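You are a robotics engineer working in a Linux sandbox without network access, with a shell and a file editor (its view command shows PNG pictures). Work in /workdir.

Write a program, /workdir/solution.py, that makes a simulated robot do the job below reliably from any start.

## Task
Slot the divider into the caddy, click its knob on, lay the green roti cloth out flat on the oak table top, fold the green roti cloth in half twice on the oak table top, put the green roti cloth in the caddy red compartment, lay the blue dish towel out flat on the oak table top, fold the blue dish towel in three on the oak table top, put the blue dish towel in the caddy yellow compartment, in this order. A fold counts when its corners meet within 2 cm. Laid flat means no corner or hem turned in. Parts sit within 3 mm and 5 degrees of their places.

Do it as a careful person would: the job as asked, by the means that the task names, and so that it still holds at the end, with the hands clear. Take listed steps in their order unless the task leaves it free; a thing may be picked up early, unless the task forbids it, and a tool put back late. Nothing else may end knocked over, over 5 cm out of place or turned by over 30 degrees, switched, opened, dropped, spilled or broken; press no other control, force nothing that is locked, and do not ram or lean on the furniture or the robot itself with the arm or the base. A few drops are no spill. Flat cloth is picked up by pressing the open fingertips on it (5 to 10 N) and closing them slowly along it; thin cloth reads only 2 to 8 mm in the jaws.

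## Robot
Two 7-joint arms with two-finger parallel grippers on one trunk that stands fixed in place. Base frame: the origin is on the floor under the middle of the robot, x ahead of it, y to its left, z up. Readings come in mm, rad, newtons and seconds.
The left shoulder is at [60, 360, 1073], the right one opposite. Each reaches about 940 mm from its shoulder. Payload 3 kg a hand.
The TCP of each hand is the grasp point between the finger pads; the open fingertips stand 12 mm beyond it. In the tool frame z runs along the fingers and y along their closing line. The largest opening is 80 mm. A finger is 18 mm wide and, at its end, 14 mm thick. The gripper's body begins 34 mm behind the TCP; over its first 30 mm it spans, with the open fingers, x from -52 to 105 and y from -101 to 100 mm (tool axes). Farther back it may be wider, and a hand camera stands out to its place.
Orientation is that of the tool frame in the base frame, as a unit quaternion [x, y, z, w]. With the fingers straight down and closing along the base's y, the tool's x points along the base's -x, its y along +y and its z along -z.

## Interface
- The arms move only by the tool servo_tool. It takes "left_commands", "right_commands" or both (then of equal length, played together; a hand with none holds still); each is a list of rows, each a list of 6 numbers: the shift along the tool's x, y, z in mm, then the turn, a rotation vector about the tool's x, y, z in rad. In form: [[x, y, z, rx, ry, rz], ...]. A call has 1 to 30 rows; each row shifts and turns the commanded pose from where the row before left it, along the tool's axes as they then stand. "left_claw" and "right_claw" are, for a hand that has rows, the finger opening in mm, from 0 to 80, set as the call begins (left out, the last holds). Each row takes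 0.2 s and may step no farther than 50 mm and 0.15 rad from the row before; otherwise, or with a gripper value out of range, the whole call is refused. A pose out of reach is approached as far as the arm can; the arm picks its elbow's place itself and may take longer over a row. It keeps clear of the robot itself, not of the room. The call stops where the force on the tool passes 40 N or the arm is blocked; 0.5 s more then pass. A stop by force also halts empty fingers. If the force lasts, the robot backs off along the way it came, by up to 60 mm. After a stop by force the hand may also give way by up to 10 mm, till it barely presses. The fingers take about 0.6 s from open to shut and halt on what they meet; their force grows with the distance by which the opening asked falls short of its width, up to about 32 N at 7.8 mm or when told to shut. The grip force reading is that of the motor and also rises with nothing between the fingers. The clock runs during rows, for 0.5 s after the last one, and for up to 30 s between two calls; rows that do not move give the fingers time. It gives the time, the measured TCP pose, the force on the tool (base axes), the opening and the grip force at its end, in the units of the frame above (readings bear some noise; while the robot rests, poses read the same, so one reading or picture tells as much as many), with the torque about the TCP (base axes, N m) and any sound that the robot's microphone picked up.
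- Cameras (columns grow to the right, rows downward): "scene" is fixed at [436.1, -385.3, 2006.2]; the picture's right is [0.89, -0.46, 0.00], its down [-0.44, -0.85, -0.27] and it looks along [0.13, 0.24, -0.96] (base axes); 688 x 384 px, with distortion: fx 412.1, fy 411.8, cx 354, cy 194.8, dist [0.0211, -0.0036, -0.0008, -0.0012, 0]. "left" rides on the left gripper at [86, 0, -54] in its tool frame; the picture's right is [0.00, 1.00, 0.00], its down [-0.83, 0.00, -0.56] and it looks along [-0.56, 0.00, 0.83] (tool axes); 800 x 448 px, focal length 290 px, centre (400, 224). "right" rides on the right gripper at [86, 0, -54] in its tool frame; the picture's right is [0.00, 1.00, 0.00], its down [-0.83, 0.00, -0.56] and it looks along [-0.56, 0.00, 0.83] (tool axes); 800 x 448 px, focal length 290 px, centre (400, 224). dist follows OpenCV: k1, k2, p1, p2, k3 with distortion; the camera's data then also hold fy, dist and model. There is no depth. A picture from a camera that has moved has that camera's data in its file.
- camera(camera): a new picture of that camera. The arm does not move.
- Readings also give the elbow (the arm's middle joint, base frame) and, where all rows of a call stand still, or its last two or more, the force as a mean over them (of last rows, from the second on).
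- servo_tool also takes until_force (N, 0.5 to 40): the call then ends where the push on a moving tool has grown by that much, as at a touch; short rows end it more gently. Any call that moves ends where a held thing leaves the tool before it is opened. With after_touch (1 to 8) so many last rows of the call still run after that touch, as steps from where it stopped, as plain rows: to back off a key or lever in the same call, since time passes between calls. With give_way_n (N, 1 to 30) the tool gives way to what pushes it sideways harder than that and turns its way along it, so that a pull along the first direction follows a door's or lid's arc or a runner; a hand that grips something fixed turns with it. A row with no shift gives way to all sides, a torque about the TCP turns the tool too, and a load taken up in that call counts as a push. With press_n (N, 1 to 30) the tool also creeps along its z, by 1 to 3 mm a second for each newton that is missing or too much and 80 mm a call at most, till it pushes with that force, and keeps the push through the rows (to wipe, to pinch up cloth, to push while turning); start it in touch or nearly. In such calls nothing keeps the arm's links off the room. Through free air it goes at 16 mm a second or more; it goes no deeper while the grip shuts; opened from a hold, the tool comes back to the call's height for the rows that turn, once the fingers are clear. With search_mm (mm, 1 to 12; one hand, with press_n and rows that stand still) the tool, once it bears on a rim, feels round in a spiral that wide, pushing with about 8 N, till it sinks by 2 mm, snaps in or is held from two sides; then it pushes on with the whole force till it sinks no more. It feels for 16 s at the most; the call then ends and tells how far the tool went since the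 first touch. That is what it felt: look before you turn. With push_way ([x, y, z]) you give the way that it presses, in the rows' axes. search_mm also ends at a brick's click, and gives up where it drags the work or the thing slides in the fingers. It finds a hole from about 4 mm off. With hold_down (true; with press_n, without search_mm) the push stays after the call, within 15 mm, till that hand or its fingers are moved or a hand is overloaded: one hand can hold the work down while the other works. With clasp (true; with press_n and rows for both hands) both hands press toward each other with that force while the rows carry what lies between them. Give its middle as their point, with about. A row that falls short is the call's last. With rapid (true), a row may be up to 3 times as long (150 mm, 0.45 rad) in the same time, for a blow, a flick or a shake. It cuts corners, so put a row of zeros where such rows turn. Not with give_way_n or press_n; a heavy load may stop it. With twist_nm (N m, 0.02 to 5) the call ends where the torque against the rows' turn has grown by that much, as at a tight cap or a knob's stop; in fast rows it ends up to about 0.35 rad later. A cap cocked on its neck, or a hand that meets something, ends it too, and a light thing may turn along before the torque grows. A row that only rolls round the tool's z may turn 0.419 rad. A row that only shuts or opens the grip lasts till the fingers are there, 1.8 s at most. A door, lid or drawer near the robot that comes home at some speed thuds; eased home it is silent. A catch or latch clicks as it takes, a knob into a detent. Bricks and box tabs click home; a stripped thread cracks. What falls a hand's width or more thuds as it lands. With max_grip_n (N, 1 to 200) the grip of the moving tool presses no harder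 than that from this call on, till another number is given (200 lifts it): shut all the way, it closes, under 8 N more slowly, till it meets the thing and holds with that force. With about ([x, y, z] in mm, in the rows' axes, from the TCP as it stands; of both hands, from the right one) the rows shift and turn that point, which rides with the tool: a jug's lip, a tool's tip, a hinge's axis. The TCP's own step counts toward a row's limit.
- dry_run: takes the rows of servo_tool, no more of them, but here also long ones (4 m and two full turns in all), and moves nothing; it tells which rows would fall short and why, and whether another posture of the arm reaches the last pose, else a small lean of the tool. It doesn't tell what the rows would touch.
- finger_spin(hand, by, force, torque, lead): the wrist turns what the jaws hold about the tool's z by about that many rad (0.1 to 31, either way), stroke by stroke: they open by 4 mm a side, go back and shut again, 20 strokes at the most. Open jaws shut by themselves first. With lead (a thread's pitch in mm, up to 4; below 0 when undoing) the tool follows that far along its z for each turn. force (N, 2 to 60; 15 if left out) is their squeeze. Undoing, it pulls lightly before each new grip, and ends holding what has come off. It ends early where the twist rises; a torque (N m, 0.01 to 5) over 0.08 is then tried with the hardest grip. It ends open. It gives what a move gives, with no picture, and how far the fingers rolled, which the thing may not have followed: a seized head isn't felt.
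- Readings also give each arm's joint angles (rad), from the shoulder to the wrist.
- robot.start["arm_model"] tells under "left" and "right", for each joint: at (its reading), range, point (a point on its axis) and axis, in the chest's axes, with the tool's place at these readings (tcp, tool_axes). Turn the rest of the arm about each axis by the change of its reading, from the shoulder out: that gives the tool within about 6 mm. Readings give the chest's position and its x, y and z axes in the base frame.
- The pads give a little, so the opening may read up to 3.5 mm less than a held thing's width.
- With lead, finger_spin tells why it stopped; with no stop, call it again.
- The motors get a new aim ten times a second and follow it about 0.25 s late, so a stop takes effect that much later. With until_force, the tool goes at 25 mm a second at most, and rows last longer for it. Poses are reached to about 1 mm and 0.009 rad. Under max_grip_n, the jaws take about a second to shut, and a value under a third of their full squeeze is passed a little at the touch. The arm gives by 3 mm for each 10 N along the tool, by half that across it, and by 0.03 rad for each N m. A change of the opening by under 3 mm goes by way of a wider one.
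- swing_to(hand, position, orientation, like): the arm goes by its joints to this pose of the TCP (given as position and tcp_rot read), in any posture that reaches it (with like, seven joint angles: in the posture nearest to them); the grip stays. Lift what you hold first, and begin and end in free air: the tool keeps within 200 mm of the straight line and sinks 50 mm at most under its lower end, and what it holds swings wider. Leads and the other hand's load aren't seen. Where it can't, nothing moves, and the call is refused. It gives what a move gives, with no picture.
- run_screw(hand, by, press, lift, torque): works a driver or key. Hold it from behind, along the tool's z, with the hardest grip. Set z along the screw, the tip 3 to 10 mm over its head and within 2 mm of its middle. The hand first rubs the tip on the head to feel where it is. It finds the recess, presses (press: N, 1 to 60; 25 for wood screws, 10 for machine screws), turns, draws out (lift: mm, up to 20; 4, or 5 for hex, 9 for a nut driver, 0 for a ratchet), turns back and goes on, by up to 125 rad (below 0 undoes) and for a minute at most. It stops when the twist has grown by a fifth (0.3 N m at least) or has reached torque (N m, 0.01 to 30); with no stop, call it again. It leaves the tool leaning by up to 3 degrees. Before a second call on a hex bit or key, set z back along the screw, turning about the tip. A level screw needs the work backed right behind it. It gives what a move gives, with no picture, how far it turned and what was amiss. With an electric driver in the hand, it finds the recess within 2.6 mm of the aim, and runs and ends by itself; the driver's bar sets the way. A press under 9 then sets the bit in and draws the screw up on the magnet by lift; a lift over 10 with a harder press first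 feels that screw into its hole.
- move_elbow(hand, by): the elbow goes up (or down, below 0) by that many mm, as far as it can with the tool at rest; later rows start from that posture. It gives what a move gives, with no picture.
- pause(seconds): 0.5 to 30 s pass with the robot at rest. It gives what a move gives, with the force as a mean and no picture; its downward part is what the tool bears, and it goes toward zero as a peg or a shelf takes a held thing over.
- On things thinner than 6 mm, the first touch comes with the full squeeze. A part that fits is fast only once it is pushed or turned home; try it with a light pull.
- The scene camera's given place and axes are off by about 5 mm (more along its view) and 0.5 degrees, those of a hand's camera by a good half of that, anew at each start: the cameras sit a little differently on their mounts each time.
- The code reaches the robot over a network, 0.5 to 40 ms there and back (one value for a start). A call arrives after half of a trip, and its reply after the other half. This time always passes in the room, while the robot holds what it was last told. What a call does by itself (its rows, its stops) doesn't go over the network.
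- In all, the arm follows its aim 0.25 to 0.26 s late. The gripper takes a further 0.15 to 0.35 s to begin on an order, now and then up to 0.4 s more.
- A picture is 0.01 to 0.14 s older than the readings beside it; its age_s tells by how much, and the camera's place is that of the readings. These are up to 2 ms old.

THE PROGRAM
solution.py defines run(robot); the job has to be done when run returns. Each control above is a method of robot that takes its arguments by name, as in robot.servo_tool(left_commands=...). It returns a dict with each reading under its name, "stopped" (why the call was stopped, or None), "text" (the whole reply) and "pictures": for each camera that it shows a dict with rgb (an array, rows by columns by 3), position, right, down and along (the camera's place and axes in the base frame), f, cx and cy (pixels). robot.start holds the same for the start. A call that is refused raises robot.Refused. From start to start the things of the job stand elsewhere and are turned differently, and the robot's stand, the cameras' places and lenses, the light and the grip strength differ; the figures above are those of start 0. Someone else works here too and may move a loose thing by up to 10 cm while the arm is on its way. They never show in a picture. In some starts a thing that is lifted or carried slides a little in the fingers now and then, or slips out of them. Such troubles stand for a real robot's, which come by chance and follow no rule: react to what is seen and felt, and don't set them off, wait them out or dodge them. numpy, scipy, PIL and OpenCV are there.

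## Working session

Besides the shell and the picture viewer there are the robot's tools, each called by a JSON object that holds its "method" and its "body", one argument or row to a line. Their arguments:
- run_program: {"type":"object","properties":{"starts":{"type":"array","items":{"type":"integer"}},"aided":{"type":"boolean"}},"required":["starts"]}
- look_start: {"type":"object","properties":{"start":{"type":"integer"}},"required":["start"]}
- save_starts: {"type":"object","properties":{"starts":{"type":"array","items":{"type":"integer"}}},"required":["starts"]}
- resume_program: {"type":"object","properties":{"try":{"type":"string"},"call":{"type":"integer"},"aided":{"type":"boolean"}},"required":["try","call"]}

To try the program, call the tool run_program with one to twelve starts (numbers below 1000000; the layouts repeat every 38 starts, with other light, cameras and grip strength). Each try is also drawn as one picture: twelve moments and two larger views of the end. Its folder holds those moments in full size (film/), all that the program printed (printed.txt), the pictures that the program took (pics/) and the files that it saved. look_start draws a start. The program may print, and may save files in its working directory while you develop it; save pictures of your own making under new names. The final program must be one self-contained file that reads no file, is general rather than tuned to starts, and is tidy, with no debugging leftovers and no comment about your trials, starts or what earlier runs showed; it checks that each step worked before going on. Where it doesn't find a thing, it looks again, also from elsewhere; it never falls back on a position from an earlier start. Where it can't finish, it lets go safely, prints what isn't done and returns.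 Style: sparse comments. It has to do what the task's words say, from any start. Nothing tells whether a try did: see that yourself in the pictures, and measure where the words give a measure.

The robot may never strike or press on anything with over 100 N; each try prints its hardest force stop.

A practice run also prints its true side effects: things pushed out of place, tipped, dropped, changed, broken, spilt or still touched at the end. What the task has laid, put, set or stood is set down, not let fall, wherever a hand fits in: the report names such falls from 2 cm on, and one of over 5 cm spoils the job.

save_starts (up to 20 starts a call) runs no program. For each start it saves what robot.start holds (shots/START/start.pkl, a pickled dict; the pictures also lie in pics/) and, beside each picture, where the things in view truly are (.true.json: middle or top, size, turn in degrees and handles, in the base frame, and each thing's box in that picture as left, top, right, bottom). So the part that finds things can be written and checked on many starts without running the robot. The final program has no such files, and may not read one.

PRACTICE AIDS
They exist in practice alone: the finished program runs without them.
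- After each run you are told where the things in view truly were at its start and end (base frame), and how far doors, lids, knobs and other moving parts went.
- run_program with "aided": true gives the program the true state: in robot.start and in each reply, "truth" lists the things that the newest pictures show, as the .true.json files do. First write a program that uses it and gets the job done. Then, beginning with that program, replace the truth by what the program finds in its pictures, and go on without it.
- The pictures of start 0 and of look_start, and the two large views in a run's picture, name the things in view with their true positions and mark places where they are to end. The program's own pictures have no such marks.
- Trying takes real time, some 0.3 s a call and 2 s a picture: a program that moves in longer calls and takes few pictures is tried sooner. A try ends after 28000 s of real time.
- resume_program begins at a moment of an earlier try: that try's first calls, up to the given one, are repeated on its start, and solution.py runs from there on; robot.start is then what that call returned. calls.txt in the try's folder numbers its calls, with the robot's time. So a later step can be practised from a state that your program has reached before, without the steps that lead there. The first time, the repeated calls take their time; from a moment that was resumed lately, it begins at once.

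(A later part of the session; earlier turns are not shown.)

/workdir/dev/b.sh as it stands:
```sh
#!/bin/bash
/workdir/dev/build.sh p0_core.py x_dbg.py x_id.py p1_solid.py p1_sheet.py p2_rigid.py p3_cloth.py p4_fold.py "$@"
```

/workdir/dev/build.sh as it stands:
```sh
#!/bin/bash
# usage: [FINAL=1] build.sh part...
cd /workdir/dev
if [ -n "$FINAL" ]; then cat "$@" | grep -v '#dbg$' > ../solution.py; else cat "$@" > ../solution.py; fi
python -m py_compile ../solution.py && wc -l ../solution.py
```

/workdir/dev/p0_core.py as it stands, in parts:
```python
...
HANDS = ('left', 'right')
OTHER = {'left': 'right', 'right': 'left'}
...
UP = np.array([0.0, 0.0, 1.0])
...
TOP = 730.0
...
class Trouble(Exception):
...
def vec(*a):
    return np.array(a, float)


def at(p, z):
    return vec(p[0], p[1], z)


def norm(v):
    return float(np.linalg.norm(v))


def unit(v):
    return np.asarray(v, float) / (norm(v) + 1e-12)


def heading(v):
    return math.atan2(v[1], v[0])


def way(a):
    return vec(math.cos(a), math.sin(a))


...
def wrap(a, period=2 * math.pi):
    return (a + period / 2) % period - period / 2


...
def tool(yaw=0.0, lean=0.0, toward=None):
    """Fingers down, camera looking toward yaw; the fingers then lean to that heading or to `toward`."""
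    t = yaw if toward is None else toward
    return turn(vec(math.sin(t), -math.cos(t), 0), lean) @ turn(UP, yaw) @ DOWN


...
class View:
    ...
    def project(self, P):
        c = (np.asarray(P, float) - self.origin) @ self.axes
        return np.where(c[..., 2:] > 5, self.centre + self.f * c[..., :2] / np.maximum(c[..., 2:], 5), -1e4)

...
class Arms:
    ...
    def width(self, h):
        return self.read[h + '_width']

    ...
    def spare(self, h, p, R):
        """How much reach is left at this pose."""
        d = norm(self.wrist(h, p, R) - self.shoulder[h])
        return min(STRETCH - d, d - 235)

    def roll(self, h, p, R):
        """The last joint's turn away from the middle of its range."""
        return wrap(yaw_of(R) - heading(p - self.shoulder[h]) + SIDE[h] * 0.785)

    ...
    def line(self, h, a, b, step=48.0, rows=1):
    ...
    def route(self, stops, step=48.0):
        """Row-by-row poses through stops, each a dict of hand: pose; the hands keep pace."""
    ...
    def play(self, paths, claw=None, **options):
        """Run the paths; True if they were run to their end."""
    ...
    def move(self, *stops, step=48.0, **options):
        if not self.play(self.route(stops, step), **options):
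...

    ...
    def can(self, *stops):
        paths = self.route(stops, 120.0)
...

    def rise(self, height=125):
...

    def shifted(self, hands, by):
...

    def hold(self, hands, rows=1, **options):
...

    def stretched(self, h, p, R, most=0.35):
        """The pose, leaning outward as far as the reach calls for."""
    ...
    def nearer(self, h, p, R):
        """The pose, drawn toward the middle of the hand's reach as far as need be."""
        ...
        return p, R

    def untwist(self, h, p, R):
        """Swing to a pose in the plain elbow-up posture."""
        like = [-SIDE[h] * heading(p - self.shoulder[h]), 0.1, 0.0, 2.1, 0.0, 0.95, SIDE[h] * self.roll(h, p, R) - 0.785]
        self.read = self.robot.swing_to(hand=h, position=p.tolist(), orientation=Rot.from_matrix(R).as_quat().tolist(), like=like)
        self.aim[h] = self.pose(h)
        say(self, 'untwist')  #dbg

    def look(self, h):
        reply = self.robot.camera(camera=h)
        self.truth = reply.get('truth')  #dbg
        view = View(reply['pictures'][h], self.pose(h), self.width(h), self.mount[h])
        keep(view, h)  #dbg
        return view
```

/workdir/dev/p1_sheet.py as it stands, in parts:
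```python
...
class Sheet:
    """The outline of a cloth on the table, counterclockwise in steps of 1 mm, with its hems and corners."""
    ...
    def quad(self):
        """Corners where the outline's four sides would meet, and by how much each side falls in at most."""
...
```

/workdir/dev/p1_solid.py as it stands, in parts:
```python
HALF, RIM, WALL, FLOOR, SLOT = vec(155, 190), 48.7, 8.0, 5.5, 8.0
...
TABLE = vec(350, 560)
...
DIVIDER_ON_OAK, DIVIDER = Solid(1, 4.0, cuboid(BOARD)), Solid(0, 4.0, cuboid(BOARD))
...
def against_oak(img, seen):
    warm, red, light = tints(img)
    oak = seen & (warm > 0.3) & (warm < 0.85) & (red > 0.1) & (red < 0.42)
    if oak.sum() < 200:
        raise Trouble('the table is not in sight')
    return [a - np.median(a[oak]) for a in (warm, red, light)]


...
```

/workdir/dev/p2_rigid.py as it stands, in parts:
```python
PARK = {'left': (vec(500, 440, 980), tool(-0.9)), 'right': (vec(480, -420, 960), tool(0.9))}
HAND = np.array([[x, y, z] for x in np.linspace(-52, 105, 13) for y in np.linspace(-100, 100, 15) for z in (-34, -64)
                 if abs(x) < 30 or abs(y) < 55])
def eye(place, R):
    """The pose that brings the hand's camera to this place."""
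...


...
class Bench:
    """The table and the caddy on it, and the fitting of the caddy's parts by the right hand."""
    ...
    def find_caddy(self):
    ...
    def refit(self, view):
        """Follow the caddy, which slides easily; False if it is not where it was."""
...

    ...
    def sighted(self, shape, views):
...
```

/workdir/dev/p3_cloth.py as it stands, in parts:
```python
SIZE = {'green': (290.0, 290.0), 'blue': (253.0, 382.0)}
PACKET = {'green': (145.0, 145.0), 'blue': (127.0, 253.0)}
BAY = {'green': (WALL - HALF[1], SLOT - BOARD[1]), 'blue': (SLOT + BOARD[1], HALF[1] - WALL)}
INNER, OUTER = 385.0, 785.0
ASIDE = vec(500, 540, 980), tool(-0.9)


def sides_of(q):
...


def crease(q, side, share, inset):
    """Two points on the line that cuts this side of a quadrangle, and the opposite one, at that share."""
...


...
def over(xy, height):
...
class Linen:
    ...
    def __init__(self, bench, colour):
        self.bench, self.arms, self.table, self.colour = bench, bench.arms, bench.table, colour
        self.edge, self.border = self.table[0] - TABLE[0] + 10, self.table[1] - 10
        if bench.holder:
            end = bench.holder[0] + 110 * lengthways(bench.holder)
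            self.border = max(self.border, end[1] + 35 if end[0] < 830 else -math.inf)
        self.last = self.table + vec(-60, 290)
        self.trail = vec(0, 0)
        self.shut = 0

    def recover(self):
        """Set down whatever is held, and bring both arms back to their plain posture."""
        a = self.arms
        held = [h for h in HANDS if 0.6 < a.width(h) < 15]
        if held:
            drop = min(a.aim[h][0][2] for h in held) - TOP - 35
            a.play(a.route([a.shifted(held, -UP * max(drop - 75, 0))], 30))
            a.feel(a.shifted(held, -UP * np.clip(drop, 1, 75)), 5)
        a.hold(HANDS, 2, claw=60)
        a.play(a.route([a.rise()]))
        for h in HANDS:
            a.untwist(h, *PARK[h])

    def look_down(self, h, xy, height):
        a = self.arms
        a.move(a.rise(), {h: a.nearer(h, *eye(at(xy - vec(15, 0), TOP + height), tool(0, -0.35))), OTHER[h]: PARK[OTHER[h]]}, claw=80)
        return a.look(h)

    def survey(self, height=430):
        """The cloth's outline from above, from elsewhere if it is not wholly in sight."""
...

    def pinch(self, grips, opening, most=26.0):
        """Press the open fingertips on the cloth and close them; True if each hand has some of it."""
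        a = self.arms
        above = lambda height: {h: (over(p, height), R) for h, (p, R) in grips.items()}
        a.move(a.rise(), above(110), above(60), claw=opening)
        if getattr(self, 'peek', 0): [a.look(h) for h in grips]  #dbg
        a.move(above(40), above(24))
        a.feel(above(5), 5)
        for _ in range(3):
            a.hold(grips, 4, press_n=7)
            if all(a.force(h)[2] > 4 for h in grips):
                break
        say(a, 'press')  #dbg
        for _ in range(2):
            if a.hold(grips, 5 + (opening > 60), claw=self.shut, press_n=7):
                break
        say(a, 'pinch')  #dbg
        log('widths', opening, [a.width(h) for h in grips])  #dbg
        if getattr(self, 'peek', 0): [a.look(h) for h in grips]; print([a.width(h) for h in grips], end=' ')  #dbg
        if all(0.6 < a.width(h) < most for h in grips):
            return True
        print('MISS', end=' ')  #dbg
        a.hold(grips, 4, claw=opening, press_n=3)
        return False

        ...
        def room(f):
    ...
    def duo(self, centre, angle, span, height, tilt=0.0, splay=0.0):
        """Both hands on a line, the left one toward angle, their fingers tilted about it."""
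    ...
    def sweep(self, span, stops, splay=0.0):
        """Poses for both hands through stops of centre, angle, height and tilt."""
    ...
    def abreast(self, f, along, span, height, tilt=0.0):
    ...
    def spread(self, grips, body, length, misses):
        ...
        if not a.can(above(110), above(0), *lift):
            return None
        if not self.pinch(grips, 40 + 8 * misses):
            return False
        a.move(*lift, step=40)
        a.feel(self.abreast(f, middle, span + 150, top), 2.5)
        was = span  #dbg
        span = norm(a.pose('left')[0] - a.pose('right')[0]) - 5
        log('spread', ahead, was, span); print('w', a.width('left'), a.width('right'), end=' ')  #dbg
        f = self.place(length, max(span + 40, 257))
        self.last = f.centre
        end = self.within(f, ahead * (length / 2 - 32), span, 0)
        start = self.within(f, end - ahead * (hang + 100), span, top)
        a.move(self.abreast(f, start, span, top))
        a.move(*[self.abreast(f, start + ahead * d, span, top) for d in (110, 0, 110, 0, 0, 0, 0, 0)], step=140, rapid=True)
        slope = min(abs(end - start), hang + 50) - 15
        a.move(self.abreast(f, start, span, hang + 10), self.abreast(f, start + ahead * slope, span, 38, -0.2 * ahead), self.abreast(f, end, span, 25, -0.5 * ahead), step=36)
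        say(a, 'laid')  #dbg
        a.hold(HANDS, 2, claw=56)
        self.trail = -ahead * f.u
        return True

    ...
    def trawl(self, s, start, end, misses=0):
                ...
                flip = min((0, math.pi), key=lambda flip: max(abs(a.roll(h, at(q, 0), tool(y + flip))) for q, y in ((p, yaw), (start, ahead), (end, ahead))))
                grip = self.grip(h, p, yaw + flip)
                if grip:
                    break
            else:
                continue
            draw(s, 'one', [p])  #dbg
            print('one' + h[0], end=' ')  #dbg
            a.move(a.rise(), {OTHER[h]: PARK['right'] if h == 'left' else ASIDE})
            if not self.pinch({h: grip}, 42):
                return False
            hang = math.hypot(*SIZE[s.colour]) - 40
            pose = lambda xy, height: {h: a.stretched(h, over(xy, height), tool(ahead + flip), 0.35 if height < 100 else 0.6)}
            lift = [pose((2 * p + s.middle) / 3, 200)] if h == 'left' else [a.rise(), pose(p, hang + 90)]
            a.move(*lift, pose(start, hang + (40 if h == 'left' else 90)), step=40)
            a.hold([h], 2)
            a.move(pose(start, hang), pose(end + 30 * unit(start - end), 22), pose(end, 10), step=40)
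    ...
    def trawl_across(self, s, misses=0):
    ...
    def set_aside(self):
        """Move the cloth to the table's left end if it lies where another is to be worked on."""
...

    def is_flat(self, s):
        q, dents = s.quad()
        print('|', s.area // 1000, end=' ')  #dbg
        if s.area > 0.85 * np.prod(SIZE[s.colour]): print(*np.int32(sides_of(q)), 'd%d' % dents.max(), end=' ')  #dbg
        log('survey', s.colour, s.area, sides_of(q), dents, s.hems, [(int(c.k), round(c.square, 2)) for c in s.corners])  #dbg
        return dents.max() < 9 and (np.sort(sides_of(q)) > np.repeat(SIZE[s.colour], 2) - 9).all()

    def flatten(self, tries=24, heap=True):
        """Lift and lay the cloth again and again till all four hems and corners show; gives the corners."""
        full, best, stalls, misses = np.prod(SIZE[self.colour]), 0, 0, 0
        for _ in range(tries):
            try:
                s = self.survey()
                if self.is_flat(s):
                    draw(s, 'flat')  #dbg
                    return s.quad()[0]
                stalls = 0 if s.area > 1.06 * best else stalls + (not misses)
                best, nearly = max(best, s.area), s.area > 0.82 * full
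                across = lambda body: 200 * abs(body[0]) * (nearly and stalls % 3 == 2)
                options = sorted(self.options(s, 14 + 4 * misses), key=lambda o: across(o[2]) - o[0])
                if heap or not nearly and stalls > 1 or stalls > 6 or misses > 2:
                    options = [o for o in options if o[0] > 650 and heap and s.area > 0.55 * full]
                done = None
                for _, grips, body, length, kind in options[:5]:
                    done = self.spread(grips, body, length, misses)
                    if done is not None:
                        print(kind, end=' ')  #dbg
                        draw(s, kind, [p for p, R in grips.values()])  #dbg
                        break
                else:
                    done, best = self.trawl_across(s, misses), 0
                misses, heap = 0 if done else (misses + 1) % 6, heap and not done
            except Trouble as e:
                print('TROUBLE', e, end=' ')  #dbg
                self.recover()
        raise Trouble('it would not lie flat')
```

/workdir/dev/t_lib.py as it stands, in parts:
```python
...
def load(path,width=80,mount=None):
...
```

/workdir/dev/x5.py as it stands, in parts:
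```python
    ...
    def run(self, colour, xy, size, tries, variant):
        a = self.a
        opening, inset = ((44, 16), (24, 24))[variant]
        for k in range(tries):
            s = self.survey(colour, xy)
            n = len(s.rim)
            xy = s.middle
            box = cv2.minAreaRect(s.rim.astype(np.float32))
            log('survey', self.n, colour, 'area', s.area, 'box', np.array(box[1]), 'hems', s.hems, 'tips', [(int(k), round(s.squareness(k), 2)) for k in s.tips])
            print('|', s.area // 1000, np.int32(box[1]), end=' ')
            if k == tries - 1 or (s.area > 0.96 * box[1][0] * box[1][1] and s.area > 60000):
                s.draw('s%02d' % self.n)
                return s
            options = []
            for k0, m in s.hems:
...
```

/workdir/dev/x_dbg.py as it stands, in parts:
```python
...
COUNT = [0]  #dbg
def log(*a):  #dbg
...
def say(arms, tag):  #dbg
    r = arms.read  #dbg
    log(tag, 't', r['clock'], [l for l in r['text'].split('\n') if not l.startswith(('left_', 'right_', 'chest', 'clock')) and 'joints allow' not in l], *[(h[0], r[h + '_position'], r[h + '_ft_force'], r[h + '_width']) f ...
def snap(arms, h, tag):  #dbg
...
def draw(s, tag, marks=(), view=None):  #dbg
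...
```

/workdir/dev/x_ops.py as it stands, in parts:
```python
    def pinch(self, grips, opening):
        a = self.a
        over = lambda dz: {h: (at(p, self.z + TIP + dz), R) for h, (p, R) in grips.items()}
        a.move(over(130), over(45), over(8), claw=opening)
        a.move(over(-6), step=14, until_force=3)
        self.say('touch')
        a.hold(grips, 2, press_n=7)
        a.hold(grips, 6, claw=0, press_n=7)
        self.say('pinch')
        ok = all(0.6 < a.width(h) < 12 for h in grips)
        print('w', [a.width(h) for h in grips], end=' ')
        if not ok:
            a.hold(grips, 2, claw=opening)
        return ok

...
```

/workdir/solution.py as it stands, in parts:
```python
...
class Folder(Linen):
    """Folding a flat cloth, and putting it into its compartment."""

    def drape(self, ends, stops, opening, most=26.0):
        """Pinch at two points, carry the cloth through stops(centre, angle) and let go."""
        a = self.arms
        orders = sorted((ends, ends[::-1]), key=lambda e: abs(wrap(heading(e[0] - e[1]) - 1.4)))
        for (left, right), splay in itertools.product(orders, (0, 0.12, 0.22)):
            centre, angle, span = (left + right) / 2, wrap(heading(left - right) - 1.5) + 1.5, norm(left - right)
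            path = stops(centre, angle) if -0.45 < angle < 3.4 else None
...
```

View /workdir/view/a.png

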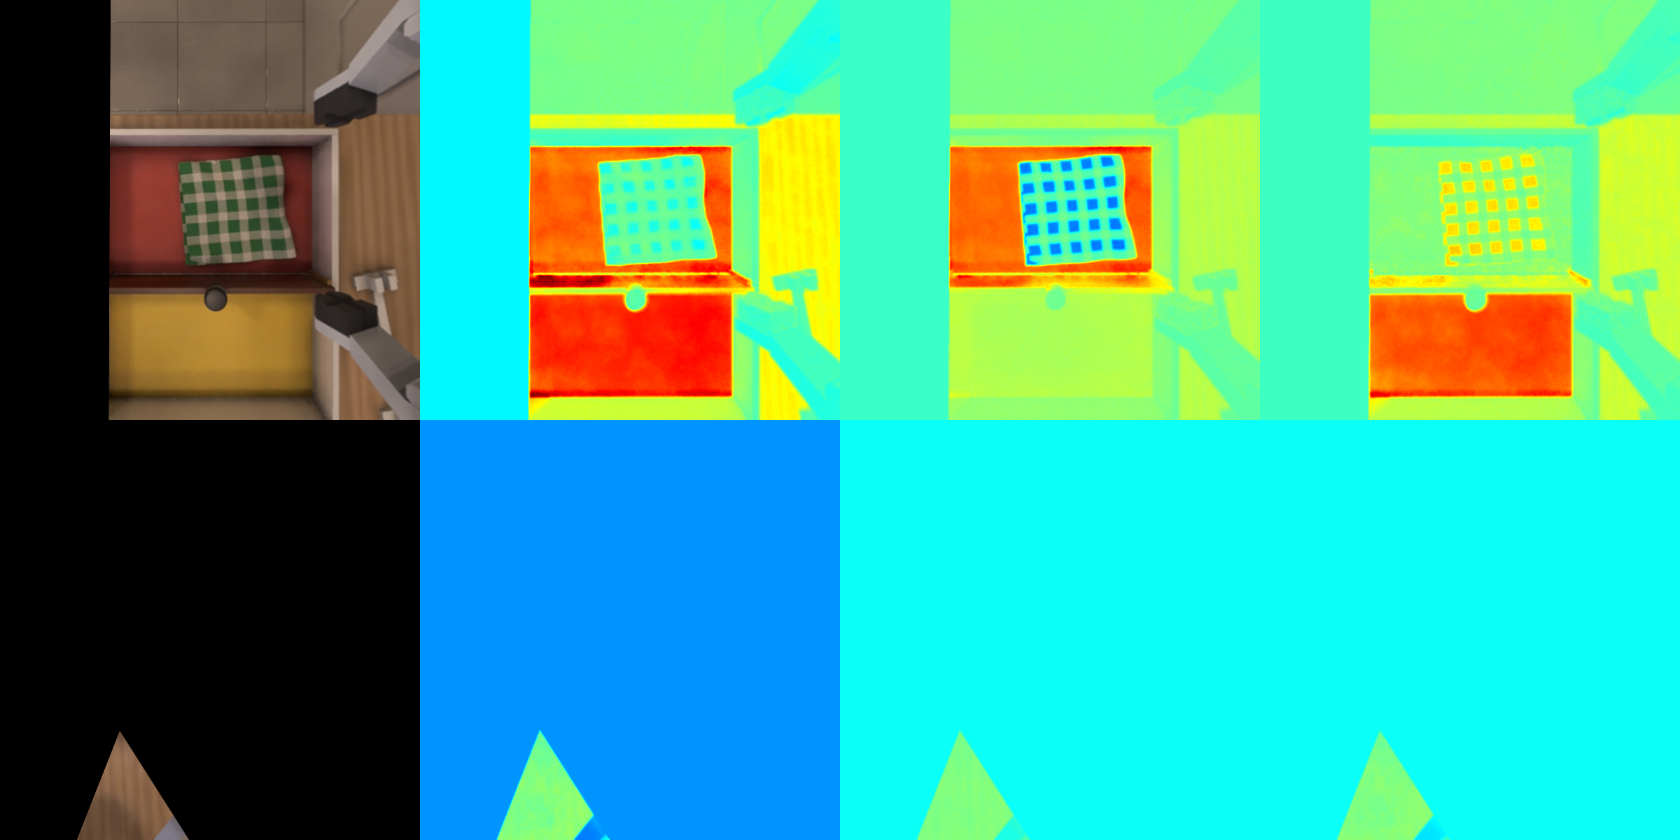

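```bash
cd /workdir/dev; cp p3_cloth.py old_p3_v3.py; cp p4_fold.py old_p4_v1.py; python - <<'E'
import re
def sub(f, a, b):
    s=open(f).read(); assert s.count(a)==1,(f,a,s.count(a)); open(f,'w').write(s.replace(a,b))
sub('p1_solid.py', """        raise Trouble('the table is not in sight')
""", """        raise Trouble('the table is not in sight')
    oak &= warm > np.percentile(warm[oak], 85) - 0.17
""")
sub('p0_core.py', """        say(self, 'untwist')  #dbg
""", """        say(self, 'untwist')  #dbg

    def relax(self):
        \"\"\"Undo a twist that has crept into an upper arm.\"\"\"
        for h in HANDS:
            if abs(self.read[h + '_joint angles'][2]) > 1.1:
                print('relax', end=' ')  #dbg
                self.untwist(h, *self.aim[h])
""")
sub('x_dbg.py', "r[h + '_ft_force'], r[h + '_width'])", "r[h + '_ft_force'], r[h + '_width'], np.array(r[h + '_joint angles']))")
f='p3_cloth.py'
sub(f, "ASIDE = vec(500, 540, 980), tool(-0.9)\n", "ASIDE = {'left': (vec(500, 540, 980), tool(-0.9)), 'right': (vec(330, -760, 980), tool(-0.3))}\nGENTLY = 1.0\n")
sub(f, "PARK['right'] if h == 'left' else ASIDE})", "PARK['right'] if h == 'left' else ASIDE['left']})")
sub(f, "        self.shut = 0\n", "")
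sub(f, "if 0.6 < a.width(h) < 15]", "if GENTLY + 0.2 < a.width(h) < 15]")
sub(f, """    def look_down(self, h, xy, height):
        a = self.arms
        a.move(a.rise(), {h: a.nearer(h, *eye(at(xy - vec(15, 0), TOP + height), tool(0, -0.35))), OTHER[h]: PARK[OTHER[h]]}, claw=80)
""", """    def look_down(self, h, xy, height, yaw=0.0):
        a = self.arms
        a.move(a.rise(), {h: a.nearer(h, *eye(at(xy - 15 * way(yaw), TOP + height), tool(yaw, -0.35))), OTHER[h]: PARK[OTHER[h]]}, claw=80)
        a.relax()
""")
sub(f, "def pinch(self, grips, opening, most=26.0):", "def pinch(self, grips, opening):")
sub(f, "a.hold(grips, 5 + (opening > 60), claw=self.shut, press_n=7)", "a.hold(grips, 3 + (opening > 60), claw=GENTLY, press_n=7)")
sub(f, "if all(0.6 < a.width(h) < most for h in grips):", "if all(GENTLY + 0.2 < a.width(h) < 26 for h in grips):")
sub(f, """        slope = min(abs(end - start), hang + 50) - 15
        a.move(self.abreast(f, start, span, hang + 10), self.abreast(f, start + ahead * slope, span, 38, -0.2 * ahead), self.abreast(f, end, span, 25, -0.5 * ahead), step=36)
""", """        graze = np.clip(abs(end - start) - hang + 35, 30, 120)
        a.move(self.abreast(f, start, span, hang + 14), self.abreast(f, start + ahead * graze, span, hang - 14),
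               self.abreast(f, end - ahead * 15, span, 38, -0.2 * ahead), self.abreast(f, end, span, 25, -0.5 * ahead), step=36)
""")
sub(f, "print('w', a.width('left'), a.width('right'), end=' ')  #dbg", "log('w', a.width('left'), a.width('right'))  #dbg")
sub(f, "return dents.max() < 9 and (np.sort(sides_of(q)) > np.repeat(SIZE[s.colour], 2) - 9).all()", "return dents.max() < slack and (np.sort(sides_of(q)) > np.repeat(SIZE[s.colour], 2) - slack).all()")
sub(f, "def is_flat(self, s):", "def is_flat(self, s, slack):")
sub(f, "if s.area > 0.85 * np.prod(SIZE[s.colour]): print(*np.int32(sides_of(q)), 'd%d' % dents.max(), end=' ')", "if s.area > 0.85 * np.prod(SIZE[s.colour]): print('d%d' % dents.max(), end=' ')")
sub(f, """        for _ in range(tries):
            try:
                s = self.survey()
                if self.is_flat(s):""", """        for k in range(tries):
            try:
                s = self.survey()
                if self.is_flat(s, 9 if k < 8 else 11):""")
E
cat > p4_fold.py <<'E'


def lay(end, ahead, angle, hang):
    """Stops that lay a hanging cloth down: its hems first graze the table, so that they trail."""
    profile = (245, hang + 32), (245, hang + 18), (115, hang - 14), (88, hang - 30), (25, 24), (0, 12)
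    return [(end - ahead * back, angle, height, 0) for back, height in profile]


class Folder(Linen):
    """Folding a flat cloth, and putting it into its compartment."""
    done = 0

    def drape(self, ends, opening, *ways):
        """Pinch along a crease, carry it through the stops of the first way that is in reach and let go."""
        a = self.arms
        orders = sorted((ends, ends[::-1]), key=lambda e: abs(wrap(heading(e[0] - e[1]) - 1.4)))
        for stops, (left, right), splay in itertools.product(ways, orders, (0, 0.12, 0.22)):
            centre, angle, span = (left + right) / 2, wrap(heading(left - right) - 1.5) + 1.5, norm(left - right)
            if -0.45 < angle < 3.4:
                grips = self.duo(centre, angle, span, 0, 0, splay / 2)
                poses = self.sweep(span, [(centre, angle, 0, 0)] + stops(centre, angle), splay)
                if a.can(self.duo(centre, angle, span, 110, 0, splay / 2), grips, *poses):
                    break
        else:
            raise Trouble('the crease is out of reach')
        log('drape', centre, angle * 57.3, span, splay, ways.index(stops))  #dbg
        if not self.pinch({h: (p[:2], R) for h, (p, R) in grips.items()}, opening):
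            raise Trouble('the pinch missed')
        print('w', a.width('left'), a.width('right'), end=' ')  #dbg
        wide_spy(self, 'pinch')  #dbg
        a.move(*poses, step=30)
        say(a, 'laid')  #dbg
        a.hold(HANDS, 3, claw=66)
        self.last = stops(centre, angle)[-1][0]

    def measure(self, size, under, over, height):
        """The corners of the folded cloth, whose sides tell by how much its plies miss each other."""
        s = self.survey(height)
        q, dents = s.quad()
        print('[', *np.int32(sides_of(q)), 'd%d' % dents.max(), ']', end=' ')  #dbg
        draw(s, 'fold')  #dbg
        closeups(self, q, size)  #dbg
        excess = np.sort(sides_of(q)) - np.repeat(size, 2)
        if dents.max() > 20 or excess.min() < -under or excess.max() > over:
            raise Trouble('the corners do not meet')
        return q

    def halve_twice(self, q):
        """Each fold is made by lifting the cloth along its middle; gives the corners and the side to lift it by."""
        goal = vec(max(590, self.edge + 170), self.border + 45)
        self.drape(crease(q, 0, 0.5, 18), 78, *[lambda c, angle, end=end: [(c, angle, 140, 0)] + lay(end, vec(0, -1), 0.05, 108)
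                                                for end in (goal, goal - vec(25, 20))])
        self.last = self.last + vec(0, 50)
        q = self.measure((144, 290), 18, 18, 370)
        outward = self.table[0] < 690
        end = vec(max(self.edge + 30, 410) + 245 if outward else max(self.edge + 60, 490), self.border + 70)
        ahead = vec(1 if outward else -1, 0)
        self.drape(crease(q, 0, 0.5, 17), 76, *[lambda c, angle, end=end: [(c, angle, 140, 0)] + lay(end, ahead, math.pi / 2, 107)
                                                for end in (end, end + vec(40 * ahead[0], 0), end - vec(0, 30))])
        self.last = self.last - 35 * ahead
        return self.measure(PACKET['green'], 18, 18, 280), [1 if outward else 3]

    def in_three(self, q):
        """The crease two thirds along is carried over to the hem; gives the corners and the sides to lift it by."""
        side = 0 if norm(q[1] - q[0]) > norm(q[2] - q[1]) else 1
        hem = (q[side] + q[side - 1]) / 2

        def arc(c, angle):
            ahead, r = unit(hem - c), norm(hem - c) / 2 - 23
            return [(c + ahead * r * (1 - math.cos(t)), angle, (r + 12) * math.sin(t) ** 0.9, 0)
                    for t in np.linspace(0, math.pi, 11)[1:-1]] + [(c + ahead * 2 * r, angle, 14, 0)]
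        self.drape(crease(q, side, 2 / 3, 18), 50, arc)
        self.last = hem + 85 * unit(q.mean(0) - hem)
        q = self.measure(PACKET['blue'], 18, 20, 360)
        return q, np.argsort(sides_of(q))[:2]

    def bay(self, x=0.0, y=0.0):
        return self.bench.inside(x, np.mean(BAY[self.colour]) + y, 0)[:2]

    def look_into_bay(self):
        view = self.look_down('right', self.bay(0, -25), 300, 1.57)
        if not self.bench.refit(view):
            self.bench.find_caddy()
            view = self.look_down('right', self.bay(0, -25), 300, 1.57)
            self.bench.refit(view)
        return view

    def stowing(self, q, side, inset, opening, h, sense, facing, back, tilt):
        """The grip, and the poses that bring the hanging packet over its compartment and lay it in there."""
        a = self.arms
        p, ahead = (q[side] + q[(side + 1) % 4]) / 2, sense * self.bench.caddy[1][:2, 0]
        inward, length = unit(q.mean(0) - p), 2 * norm(q.mean(0) - p)
        g, hang = p + inset * inward, length - inset - opening / 2
        yaw = heading(sense * ahead) + facing * math.pi / 2
        lifted = lambda t, height: a.stretched(h, over(g + t * hang * inward, height), tool(yaw + heading(-inward) - heading(ahead)))
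        inside = lambda x, height, lean: a.stretched(h, over(self.bay(sense * x), height), tool(yaw, lean, heading(ahead)))
        end = min(HALF[0] - WALL - 18 - inset - opening / 2, 90)
        start = max(-back, end - hang - 115)
        if start < WALL - HALF[0]:
            glide = [(start, hang + 32, -0.3), (-120, hang + 5, -0.25)]
        else:
            glide = [(start, hang + 70, -0.3), (start, hang + 20, -0.3), (max(start + 15, end - hang + 15), hang - 8, -0.2)]
        carry = [lifted(0.3, 0.6 * hang), lifted(0.6, hang + 130), inside(start, hang + 130, -0.3)]
        return lifted(0, 0), carry, [inside(*stop) for stop in glide + [(end - 15, 42, tilt / 2), (end, 30, tilt)]]

    def stow(self, q, sides):
        """Pinch all plies at one side of the packet and lay it into its compartment, dragging."""
        a = self.arms
        inset, opening = (20, 60) if self.colour == 'green' else (46, 70)
        self.look_into_bay()
        hands = HANDS[::-1] if self.colour == 'blue' else ['right']
        for back, tilt, h, sense, facing, side in itertools.product((180, 120, 95) if self.colour == 'blue' else (120, 95, 60), (0.4, 0.2), hands, (1, -1), (1, -1), sides):
            grip, carry, down = self.stowing(q, side, inset, opening, h, sense, facing, back, tilt)
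            poses = [grip] + carry + down
            if any(abs(a.roll(h, p, R)) > 2.7 or a.spare(h, p, R) < 0 for p, R in poses):
                continue
            low = [pose for pair in zip(down, down[1:]) for pose in a.line(h, *pair, 25)] + [grip]
            if min(self.bench.room(p + HAND @ R.T, hollow=True) for p, R in low) < 3:
                log('no room', back, tilt, h, sense, facing, side)  #dbg
                continue
            a.move(a.rise(), {OTHER[h]: ASIDE[OTHER[h]], h: PARK[h]})
            if a.can({h: (grip[0] + 110 * UP, grip[1])}, *[{h: pose} for pose in poses]):
                break
            log('cannot', back, tilt, h, sense, facing, side)  #dbg
        else:
            raise Trouble('its compartment is out of reach')
        print('stow', back, tilt, h[0], sense, facing, side, end=' ')  #dbg
        if getattr(self, 'dry', 0): return  #dbg
        self.peek = 1  #dbg
        if not self.pinch({h: (grip[0][:2], grip[1])}, opening):
            raise Trouble('the pinch missed')
        self.peek = 0  #dbg
        a.move(*[{h: pose} for pose in carry], step=28)
        a.hold([h], 3)
        a.look(h)  #dbg
        a.move(*[{h: pose} for pose in down], step=22)
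        say(a, 'laid')  #dbg
        a.look(h)  #dbg
        a.hold([h], 3, claw=56)
        self.last = self.bay()
        a.move(a.shifted([h], 110 * UP))
        a.move({'left': PARK['left'], 'right': PARK['right']} if h == 'right' else {'left': PARK['left']})

    def check_stowed(self):
        view = self.look_into_bay()
        fence = np.array([self.bench.inside(x * (HALF[0] - WALL - 2), y, 0)[:2] for x, y in zip((-1, 1, 1, -1), np.repeat(BAY[self.colour] + vec(2, -2), 2))])
        s = Sheet(view, self.colour, np.maximum(self.bay() - 300, self.table - TABLE + 10), self.bay() + 300, TOP + FLOOR + 4, fence)
        if not s.area:
            raise Trouble('it is not in its compartment')
        q, dents = s.quad()
        print('[', *np.int32(sides_of(q)), 'd%d' % dents.max(), ']', end=' ')  #dbg
        draw(s, 'stowed')  #dbg
        excess = np.sort(sides_of(q)) - np.repeat(PACKET[self.colour], 2)
        if dents.max() > 30 or excess.min() < -40 or excess.max() > 26:
            raise Trouble('it came unfolded')

    def put_away(self, heap):
        """Lay flat, fold and stow; whatever goes wrong on the way, start over."""
        for attempt in range(TRIES):
            self.done = 0
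            flat = self.flatten(heap or attempt > 0)
            try:
                self.done = 1
                packet = self.halve_twice(flat) if self.colour == 'green' else self.in_three(flat)
                self.done = 2
                self.stow(*packet)
                self.check_stowed()
                self.done = 3
                print('t%d' % self.arms.read['clock'])  #dbg
                return
            except Trouble as e:
                print('REDO', e, 't%d' % self.arms.read['clock'])  #dbg
                self.recover()
                if attempt == TRIES - 1:
                    raise
E
python - <<'E'
f='/workdir/dev/p3_cloth.py'; s=open(f).read()
s=s.replace("def flatten(self, tries=24, heap=True):","def flatten(self, heap):").replace("for k in range(tries):","for k in range(LIFTS):").replace("GENTLY = 1.0\n","GENTLY = 1.0\nLIFTS, TRIES = 30, 5\nLIFTS, TRIES = 12, 2  #dbg\n")
open(f,'w').write(s)
E
cat >> x_dbg.py <<'E'
def wide_spy(F, tag):  #dbg
    a = F.arms  #dbg
    for h in HANDS:  #dbg
        v = a.look(h); COUNT[0] += 1; p, R = a.pose(h)  #dbg
        X, Y = np.meshgrid(np.arange(-140, 140, 0.5), np.arange(40, -60, -0.5))  #dbg
        P = at(p, TOP + 2) + X[..., None] * unit(at(R[:, 1], 0)) + Y[..., None] * unit(at(R[:, 0], 0))  #dbg
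        im = cv2.remap(v.rgb, v.project(P).astype(np.float32), None, cv2.INTER_LINEAR)[:, :, ::-1]  #dbg
        im = np.clip(im * (210 / np.percentile(im, 98)), 0, 255).astype(np.uint8)  #dbg
        for x in range(-130, 131, 10): cv2.line(im, (int((x + 140) * 2), 15), (int((x + 140) * 2), 25 if x % 50 else 40), (0, 0, 255), 1)  #dbg
        cv2.imwrite('w%03d_%s_%s.png' % (COUNT[0], tag, h[0]), im)  #dbg
def closeups(F, q, size):  #dbg
    a = F.arms  #dbg
    if F.colour != 'green' or not CLOSE: return  #dbg
    for k in (3, 2) if size[1] > 200 else (3 if F.table[0] < 690 else 2,):  #dbg
        d = unit(unit(q[(k + 1) % 4] - q[k]) + unit(q[k - 1] - q[k]))  #dbg
        pose = a.stretched('left', over(q[k] + 5 * d, 26), tool(heading(d)))  #dbg
        up = {'left': (pose[0] + 70 * UP, pose[1])}  #dbg
        if abs(a.roll('left', *pose)) < 2.7 and a.can(up, {'left': pose}):  #dbg
            a.move(a.rise(90), up, {'left': pose}, claw=80)  #dbg
            COUNT[0] += 1; v = a.look('left')  #dbg
            im = np.ascontiguousarray(v.rgb[:, :, ::-1]); im = np.clip(im * (210 / np.percentile(im, 98)), 0, 255).astype(np.uint8)  #dbg
            ring = np.int32(v.project(np.array([at(q[k] + 20 * way(t), TOP + 2) for t in np.arange(0, 6.28, 0.15)])))  #dbg
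            for u in ring: cv2.circle(im, tuple(map(int, u)), 0, (0, 0, 255), 1)  #dbg
            cv2.imwrite('c%03d_%s.png' % (COUNT[0], 'half' if size[1] > 200 else 'quarter'), im)  #dbg
CLOSE = True  #dbg
E
cat > p5_main.py <<'E'


STEPS = ('slot the divider', 'click the knob on',
         'lay the roti cloth flat', 'fold the roti cloth', 'put the roti cloth into the red compartment',
         'lay the towel flat', 'fold the towel', 'put the towel into the yellow compartment')


def withdraw(arms):
    """Set down whatever is held, and take the hands up and away."""
    for h in HANDS:
        if GENTLY + 0.2 < arms.width(h) < 30:
            arms.play(arms.route([{h: (over(arms.aim[h][0], 12), arms.aim[h][1])}], 10), until_force=4)
            arms.hold([h], 3, claw=50)
    arms.play(arms.route([arms.rise(200)]))


def run(robot):
    arms = Arms(robot)
    bench, cloths, fitted = Bench(arms), [], 0
    try:
        bench.survey()
        for fit in (bench.slot_divider, bench.click_knob):
            fit()
            fitted += 1
        print('rigid t%d' % arms.read['clock'], end=' ')  #dbg
        roti, towel = cloths = Folder(bench, 'green'), Folder(bench, 'blue')
        roti.trawl_across(roti.survey())
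        towel.set_aside()
        roti.put_away(heap=False)
        towel.put_away(heap=True)
    except (Trouble, robot.Refused) as reason:
        print(f'Not done ({reason}):', '; '.join(STEPS[fitted + sum(cloth.done for cloth in cloths):]))
    withdraw(arms)
E
cat > x15.py <<'E'


def run(robot):
    a = Arms(robot); b = Bench(a); b.survey()
    b.holder = b.sighted(DIVIDER_ON_OAK, b.views); b.knob = None
    print('table', b.table)
    G, B = Folder(b, 'green'), Folder(b, 'blue')
    G.dry = B.dry = 1
    G.look_into_bay()
    G.look_into_bay = B.look_into_bay = lambda: None
    box = lambda c, w, l: np.array([c + vec(sx * w / 2, sy * l / 2) for sx, sy in ((-1, -1), (1, -1), (1, 1), (-1, 1))])
    out = b.table[0] < 690
    end = vec(max(G.edge + 30, 410) + 245 - 35 if out else max(G.edge + 60, 490) + 35, G.border + 70)
    for F, q, sides in ((G, box(end, 145, 145), [1 if out else 3]), (B, box(vec(490, B.border + 130), 127, 255), [0, 2]), (B, box(vec(590, B.border + 64), 255, 127), [1, 3])):
        try:
            F.stow(q, sides)
        except Trouble as e:
            print(e, end=' ')
        print('|', end=' ')
E
./b.sh x15.py; python - <<'E'
import json,glob,pickle
for k in range(38):
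    s=pickle.load(open(f'/workdir/shots/{k}/start.pkl','rb')); T={}
    for f in glob.glob(f'/workdir/shots/{k}/pics/*scene*.true.json'):
        j=json.load(open(f)); j=j if isinstance(j,list) else j.get('things',j)
        T={t['name']:t for t in j}
    print(k,[round(v) for v in T['oak table top']['top'][:2]],end='  ')
E
```

```text
1478 ../solution.py
0 [680, -50]  1 [680, -50]  2 [680, -50]  3 [730, -50]  4 [630, 0]  5 [630, 0]  6 [680, -50]  7 [630, 50]  8 [680, -50]  9 [730, 50]  10 [630, 0]  11 [680, -100]  12 [680, 0]  13 [680, -50]  14 [630, 0]  15 [630, 0]  16 [630, 0]  17 [680, 50]  18 [680, 50]  19 [680, -50]  20 [680, -50]  21 [680, -50]  22 [680, -50]  23 [680, -50]  24 [630, 0]  25 [730, 50]  26 [580, -50]  27 [680, -50]  28 [680, -100]  29 [780, 0]  30 [680, 0]  31 [680, 0]  32 [680, -100]  33 [680, 50]  34 [730, 50]  35 [680, 50]  36 [730, -50]  37 [630, 0]  
```

{"method": "run_program", "body": {
  "starts": [26,4,7,11,18,29,3],
  "aided": true
}}

```text
start 26: the program ran to its end; ended at 18 s after 17 calls; force stops 0; side effects: none; picture: runs/035_start26/film.png
truly, at the start (base frame, mm): caddy divider middle [680.0, -259.0, 767.0], turned 22.0 degrees; divider knob middle [545.0, 29.0, 742.0], turned -40.0 degrees; green roti cloth middle [371.0, 301.0, 745.0]; oak table top top [580.0, -50.0, 730.0], turned -90.0 degrees; caddy red compartment top [430.0, -467.0, 736.0], turned -90.0 degrees; blue dish towel middle [682.0, 216.0, 746.0]; caddy yellow compartment top [430.0, -280.0, 736.0], turned -90.0 degrees; divider holder middle [680.0, -259.0, 741.0], turned -68.0 degrees; linen caddy middle [430.0, -378.0, 755.0], turned -90.0 degrees
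truly, at the end (base frame, mm): caddy divider middle [680.0, -259.0, 767.0], turned 22.0 degrees; divider knob middle [545.0, 29.0, 742.0], turned -40.0 degrees; green roti cloth middle [371.0, 301.0, 745.0]; oak table top top [580.0, -50.0, 730.0], turned -90.0 degrees; caddy red compartment top [430.0, -467.0, 736.0], turned -90.0 degrees; blue dish towel middle [682.0, 216.0, 746.0]; caddy yellow compartment top [430.0, -280.0, 736.0], turned -90.0 degrees; linen caddy middle [430.0, -378.0, 755.0], turned -90.0 degrees; turmeric cup middle [525.0, 625.0, 753.0], turned -90.0 degrees; chilli cup middle [440.0, 625.0, 753.0], turned -90.0 degrees; saffron cup middle [610.0, 625.0, 753.0], turned -90.0 degrees; sumac cup middle [525.0, 705.0, 753.0], turned -90.0 degrees; nigella cup middle [440.0, 705.0, 753.0], turned -90.0 degrees; cumin cup middle [610.0, 705.0, 753.0], turned -90.0 degrees; divider holder middle [680.0, -259.0, 741.0], turned -68.0 degrees
table [578. -50.]
stow 120 0.4 r 1 1 1 | stow 180 0.4 r -1 -1 0 | stow 180 0.4 r -1 -1 1 |

start 4: the program ran to its end; ended at 20 s after 17 calls; force stops 0; side effects: none; picture: runs/035_start4/film.png
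truly, at the start (base frame, mm): caddy divider middle [688.0, -251.0, 767.0], turned 4.0 degrees; divider knob middle [891.0, -215.0, 742.0], turned 141.0 degrees; green roti cloth middle [405.0, 388.0, 747.0]; oak table top top [630.0, 0.0, 730.0], turned -90.0 degrees; blue dish towel middle [793.0, 269.0, 747.0]; caddy yellow compartment top [480.0, -230.0, 736.0], turned -90.0 degrees; divider holder middle [688.0, -251.0, 741.0], turned -86.0 degrees; linen caddy middle [480.0, -328.0, 755.0], turned -90.0 degrees
truly, at the end (base frame, mm): caddy divider middle [688.0, -251.0, 767.0], turned 4.0 degrees; divider knob middle [891.0, -215.0, 742.0], turned 141.0 degrees; green roti cloth middle [405.0, 388.0, 747.0]; oak table top top [630.0, 0.0, 730.0], turned -90.0 degrees; caddy red compartment top [480.0, -417.0, 736.0], turned -90.0 degrees; blue dish towel middle [793.0, 269.0, 747.0]; caddy yellow compartment top [480.0, -230.0, 736.0], turned -90.0 degrees; linen caddy middle [480.0, -328.0, 755.0], turned -90.0 degrees; divider holder middle [688.0, -251.0, 741.0], turned -86.0 degrees
table [628.   2.]
stow 120 0.4 r 1 1 1 | stow 180 0.4 r -1 -1 0 | stow 180 0.4 r -1 -1 1 |

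start 7: the program ran to its end; ended at 23 s after 17 calls; force stops 0; side effects: none; picture: runs/035_start7/film.png
truly, at the start (base frame, mm): caddy divider middle [757.0, -153.0, 767.0], turned 15.0 degrees; divider knob middle [699.0, 40.0, 742.0], turned 87.0 degrees; green roti cloth middle [451.0, 451.0, 747.0]; oak table top top [630.0, 50.0, 730.0], turned -90.0 degrees; caddy red compartment top [480.0, -367.0, 736.0], turned -90.0 degrees; blue dish towel middle [750.0, 314.0, 747.0]; divider holder middle [757.0, -153.0, 741.0], turned -75.0 degrees; linen caddy middle [480.0, -278.0, 755.0], turned -90.0 degrees
truly, at the end (base frame, mm): caddy divider middle [757.0, -153.0, 767.0], turned 15.0 degrees; divider knob middle [699.0, 40.0, 742.0], turned 87.0 degrees; green roti cloth middle [451.0, 451.0, 747.0]; oak table top top [630.0, 50.0, 730.0], turned -90.0 degrees; caddy red compartment top [480.0, -367.0, 736.0], turned -90.0 degrees; blue dish towel middle [750.0, 314.0, 747.0]; caddy yellow compartment top [480.0, -180.0, 736.0], turned -90.0 degrees; turmeric cup middle [575.0, 725.0, 753.0], turned -90.0 degrees; saffron cup middle [660.0, 725.0, 753.0], turned -90.0 degrees; nigella cup middle [490.0, 805.0, 753.0], turned -90.0 degrees; sumac cup middle [575.0, 805.0, 753.0], turned -90.0 degrees
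table [630.  52.]
stow 120 0.4 r 1 1 1 | stow 180 0.4 l 1 -1 0 | stow 180 0.4 l 1 -1 1 |

start 11: the program ran to its end; ended at 18 s after 17 calls; force stops 0; side effects: none; picture: runs/035_start11/film.png
truly, at the start (base frame, mm): caddy divider middle [796.0, -308.0, 767.0], turned -14.0 degrees; divider knob middle [683.0, -179.0, 742.0], turned -165.0 degrees; green roti cloth middle [513.0, 256.0, 743.0]; oak table top top [680.0, -100.0, 730.0], turned -90.0 degrees; caddy red compartment top [530.0, -517.0, 736.0], turned -90.0 degrees; blue dish towel middle [800.0, 188.0, 749.0]; caddy yellow compartment top [530.0, -330.0, 736.0], turned -90.0 degrees; linen caddy middle [530.0, -428.0, 755.0], turned -90.0 degrees; chilli cup middle [540.0, 575.0, 753.0], turned -90.0 degrees
truly, at the end (base frame, mm): caddy divider middle [796.0, -308.0, 767.0], turned -14.0 degrees; divider knob middle [683.0, -179.0, 742.0], turned -165.0 degrees; green roti cloth middle [513.0, 256.0, 743.0]; oak table top top [680.0, -100.0, 730.0], turned -90.0 degrees; caddy red compartment top [530.0, -517.0, 736.0], turned -90.0 degrees; blue dish towel middle [800.0, 188.0, 749.0]; caddy yellow compartment top [530.0, -330.0, 736.0], turned -90.0 degrees; linen caddy middle [530.0, -428.0, 755.0], turned -90.0 degrees; chilli cup middle [540.0, 575.0, 753.0], turned -90.0 degrees; nigella cup middle [540.0, 655.0, 753.0], turned -90.0 degrees; turmeric cup middle [625.0, 575.0, 753.0], turned -90.0 degrees; sumac cup middle [625.0, 655.0, 753.0], turned -90.0 degrees; cardamom cup middle [540.0, 735.0, 753.0], turned -90.0 degrees; saffron cup middle [710.0, 575.0, 753.0], turned -90.0 degrees; salt cup middle [625.0, 735.0, 753.0], turned -90.0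 degrees; cumin cup middle [710.0, 655.0, 753.0], turned -90.0 degrees
table [680. -98.]
stow 120 0.4 r 1 1 1 | stow 180 0.4 r 1 -1 0 | stow 180 0.4 r 1 -1 3 |

start 18: the program ran to its end; ended at 21 s after 17 calls; force stops 0; side effects: none; picture: runs/035_start18/film.png
truly, at the start (base frame, mm): caddy divider middle [768.0, -88.0, 767.0], turned 10.0 degrees; divider knob middle [765.0, 128.0, 742.0], turned -86.0 degrees; green roti cloth middle [492.0, 385.0, 748.0]; oak table top top [680.0, 50.0, 730.0], turned -90.0 degrees; caddy red compartment top [530.0, -367.0, 736.0], turned -90.0 degrees; blue dish towel middle [803.0, 318.0, 748.0]; caddy yellow compartment top [530.0, -180.0, 736.0], turned -90.0 degrees; linen caddy middle [530.0, -278.0, 755.0], turned -90.0 degrees; divider holder middle [768.0, -88.0, 741.0], turned -80.0 degrees; chilli cup middle [540.0, 725.0, 753.0], turned -90.0 degrees; turmeric cup middle [625.0, 725.0, 753.0], turned -90.0 degrees
truly, at the end (base frame, mm): caddy divider middle [768.0, -88.0, 767.0], turned 10.0 degrees; divider knob middle [765.0, 128.0, 742.0], turned -86.0 degrees; green roti cloth middle [492.0, 385.0, 748.0]; oak table top top [680.0, 50.0, 730.0], turned -90.0 degrees; caddy red compartment top [530.0, -367.0, 736.0], turned -90.0 degrees; blue dish towel middle [803.0, 318.0, 748.0]; caddy yellow compartment top [530.0, -180.0, 736.0], turned -90.0 degrees
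table [682.  52.]
stow 120 0.4 r 1 1 1 | stow 180 0.4 l 1 -1 0 | stow 180 0.4 l 1 -1 1 |

start 29: the program ran to its end; ended at 20 s after 17 calls; force stops 0; side effects: none; picture: runs/035_start29/film.png
truly, at the start (base frame, mm): caddy divider middle [901.0, -133.0, 767.0], turned 22.0 degrees; divider knob middle [792.0, -43.0, 742.0], turned -105.0 degrees; green roti cloth middle [577.0, 400.0, 749.0]; oak table top top [780.0, 0.0, 730.0], turned -90.0 degrees; caddy red compartment top [630.0, -417.0, 736.0], turned -90.0 degrees; blue dish towel middle [860.0, 339.0, 747.0]; caddy yellow compartment top [630.0, -230.0, 736.0], turned -90.0 degrees; linen caddy middle [630.0, -328.0, 755.0], turned -90.0 degrees
truly, at the end (base frame, mm): caddy divider middle [901.0, -133.0, 767.0], turned 22.0 degrees; divider knob middle [792.0, -43.0, 742.0], turned -105.0 degrees; green roti cloth middle [577.0, 400.0, 749.0]; oak table top top [780.0, 0.0, 730.0], turned -90.0 degrees; caddy red compartment top [630.0, -417.0, 736.0], turned -90.0 degrees; blue dish towel middle [860.0, 339.0, 747.0]; caddy yellow compartment top [630.0, -230.0, 736.0], turned -90.0 degrees; linen caddy middle [630.0, -328.0, 755.0], turned -90.0 degrees
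table [782.   2.]
stow 120 0.4 r -1 1 3 | stow 180 0.4 r 1 -1 0 | stow 180 0.4 r 1 -1 3 |

start 3: the program ran to its end; ended at 19 s after 17 calls; force stops 0; side effects: none; picture: runs/035_start3/film.png
truly, at the start (base frame, mm): caddy divider middle [824.0, -290.0, 767.0], turned 1.0 degrees; divider knob middle [891.0, -233.0, 742.0], turned -30.0 degrees; green roti cloth middle [514.0, 340.0, 749.0]; oak table top top [730.0, -50.0, 730.0], turned -90.0 degrees; caddy red compartment top [580.0, -467.0, 736.0], turned -90.0 degrees; blue dish towel middle [775.0, 154.0, 747.0]; caddy yellow compartment top [580.0, -280.0, 736.0], turned -90.0 degrees; linen caddy middle [580.0, -378.0, 755.0], turned -90.0 degrees; divider holder middle [824.0, -290.0, 741.0], turned -89.0 degrees
truly, at the end (base frame, mm): caddy divider middle [824.0, -290.0, 767.0], turned 1.0 degrees; divider knob middle [891.0, -233.0, 742.0], turned -30.0 degrees; green roti cloth middle [514.0, 340.0, 749.0]; oak table top top [730.0, -50.0, 730.0], turned -90.0 degrees; caddy red compartment top [580.0, -467.0, 736.0], turned -90.0 degrees; blue dish towel middle [775.0, 154.0, 747.0]; caddy yellow compartment top [580.0, -280.0, 736.0], turned -90.0 degrees; linen caddy middle [580.0, -378.0, 755.0], turned -90.0 degrees; chilli cup middle [590.0, 625.0, 753.0], turned -90.0 degrees; divider holder middle [824.0, -290.0, 741.0], turned -89.0 degrees
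table [732. -46.]
stow 120 0.4 r -1 1 3 | stow 180 0.4 r 1 -1 0 | stow 180 0.4 r 1 -1 3 |
```

```bash
cd /workdir; sed -i 's/^def wide_spy/def wide_spy_old/' dev/labfn.py; echo "PAD=0; G.last=vec(585,155); G.put_away(False)" > lab/queue.txt; dev/b.sh lab.py
```

```text
1496 ../solution.py
```

{"method": "resume_program", "body": {
  "try": "026_start31",
  "call": 302,
  "aided": true
}}

```text
start 31: the program ran to its end; ended at 742 s after 235 calls; force stops 0; side effects: none; picture: runs/036_start31/film.png
truly, at the start (base frame, mm): caddy divider middle [873.0, -154.0, 767.0], turned 29.0 degrees; divider knob middle [717.0, 80.0, 742.0], turned -37.0 degrees; green roti cloth middle [532.0, 361.0, 746.0]; oak table top top [680.0, 0.0, 730.0], turned -90.0 degrees; caddy red compartment top [530.0, -417.0, 736.0], turned -90.0 degrees; blue dish towel middle [790.0, 287.0, 750.0]; caddy yellow compartment top [530.0, -230.0, 736.0], turned -90.0 degrees; linen caddy middle [530.0, -328.0, 755.0], turned -90.0 degrees; divider holder middle [873.0, -154.0, 741.0], turned -61.0 degrees
truly, at the end (base frame, mm): caddy divider middle [529.0, -320.0, 767.0], turned -90.0 degrees; divider knob middle [529.0, -320.0, 799.0], turned -64.0 degrees; green roti cloth middle [577.0, -416.0, 746.0]; oak table top top [680.0, 0.0, 730.0], turned -90.0 degrees; caddy red compartment top [530.0, -417.0, 736.0], turned -90.0 degrees; blue dish towel middle [695.0, 443.0, 745.0]; caddy yellow compartment top [530.0, -230.0, 736.0], turned -90.0 degrees; linen caddy middle [530.0, -328.0, 755.0], turned -90.0 degrees
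PAD=0; G.last=vec(585,155); G.put_away(False) => | 84 d7 w 2.2 11.7 [ 291 151 296 131 d9 ] w 2.8 4.0 [ 142 150 181 156 d31 ] REDO the corners do not meet t305
| 23 onel | 21 onel | 35 skew | 47 hem | 82 d14 hem | 83 d14 hem | 82 d10 hem | 83 d11 hem | 82 d12 hem | 83 d13 hem | 82 d10 w 7.4 3.1 [ 289 144 304 133 d16 ] w 3.2 2.6 [ 150 150 149 154 d12 ] stow 120 0.4 r 1 1 1 [5.0] [ 152 150 142 142 d10 ] t740
calls 235 real 2199
```

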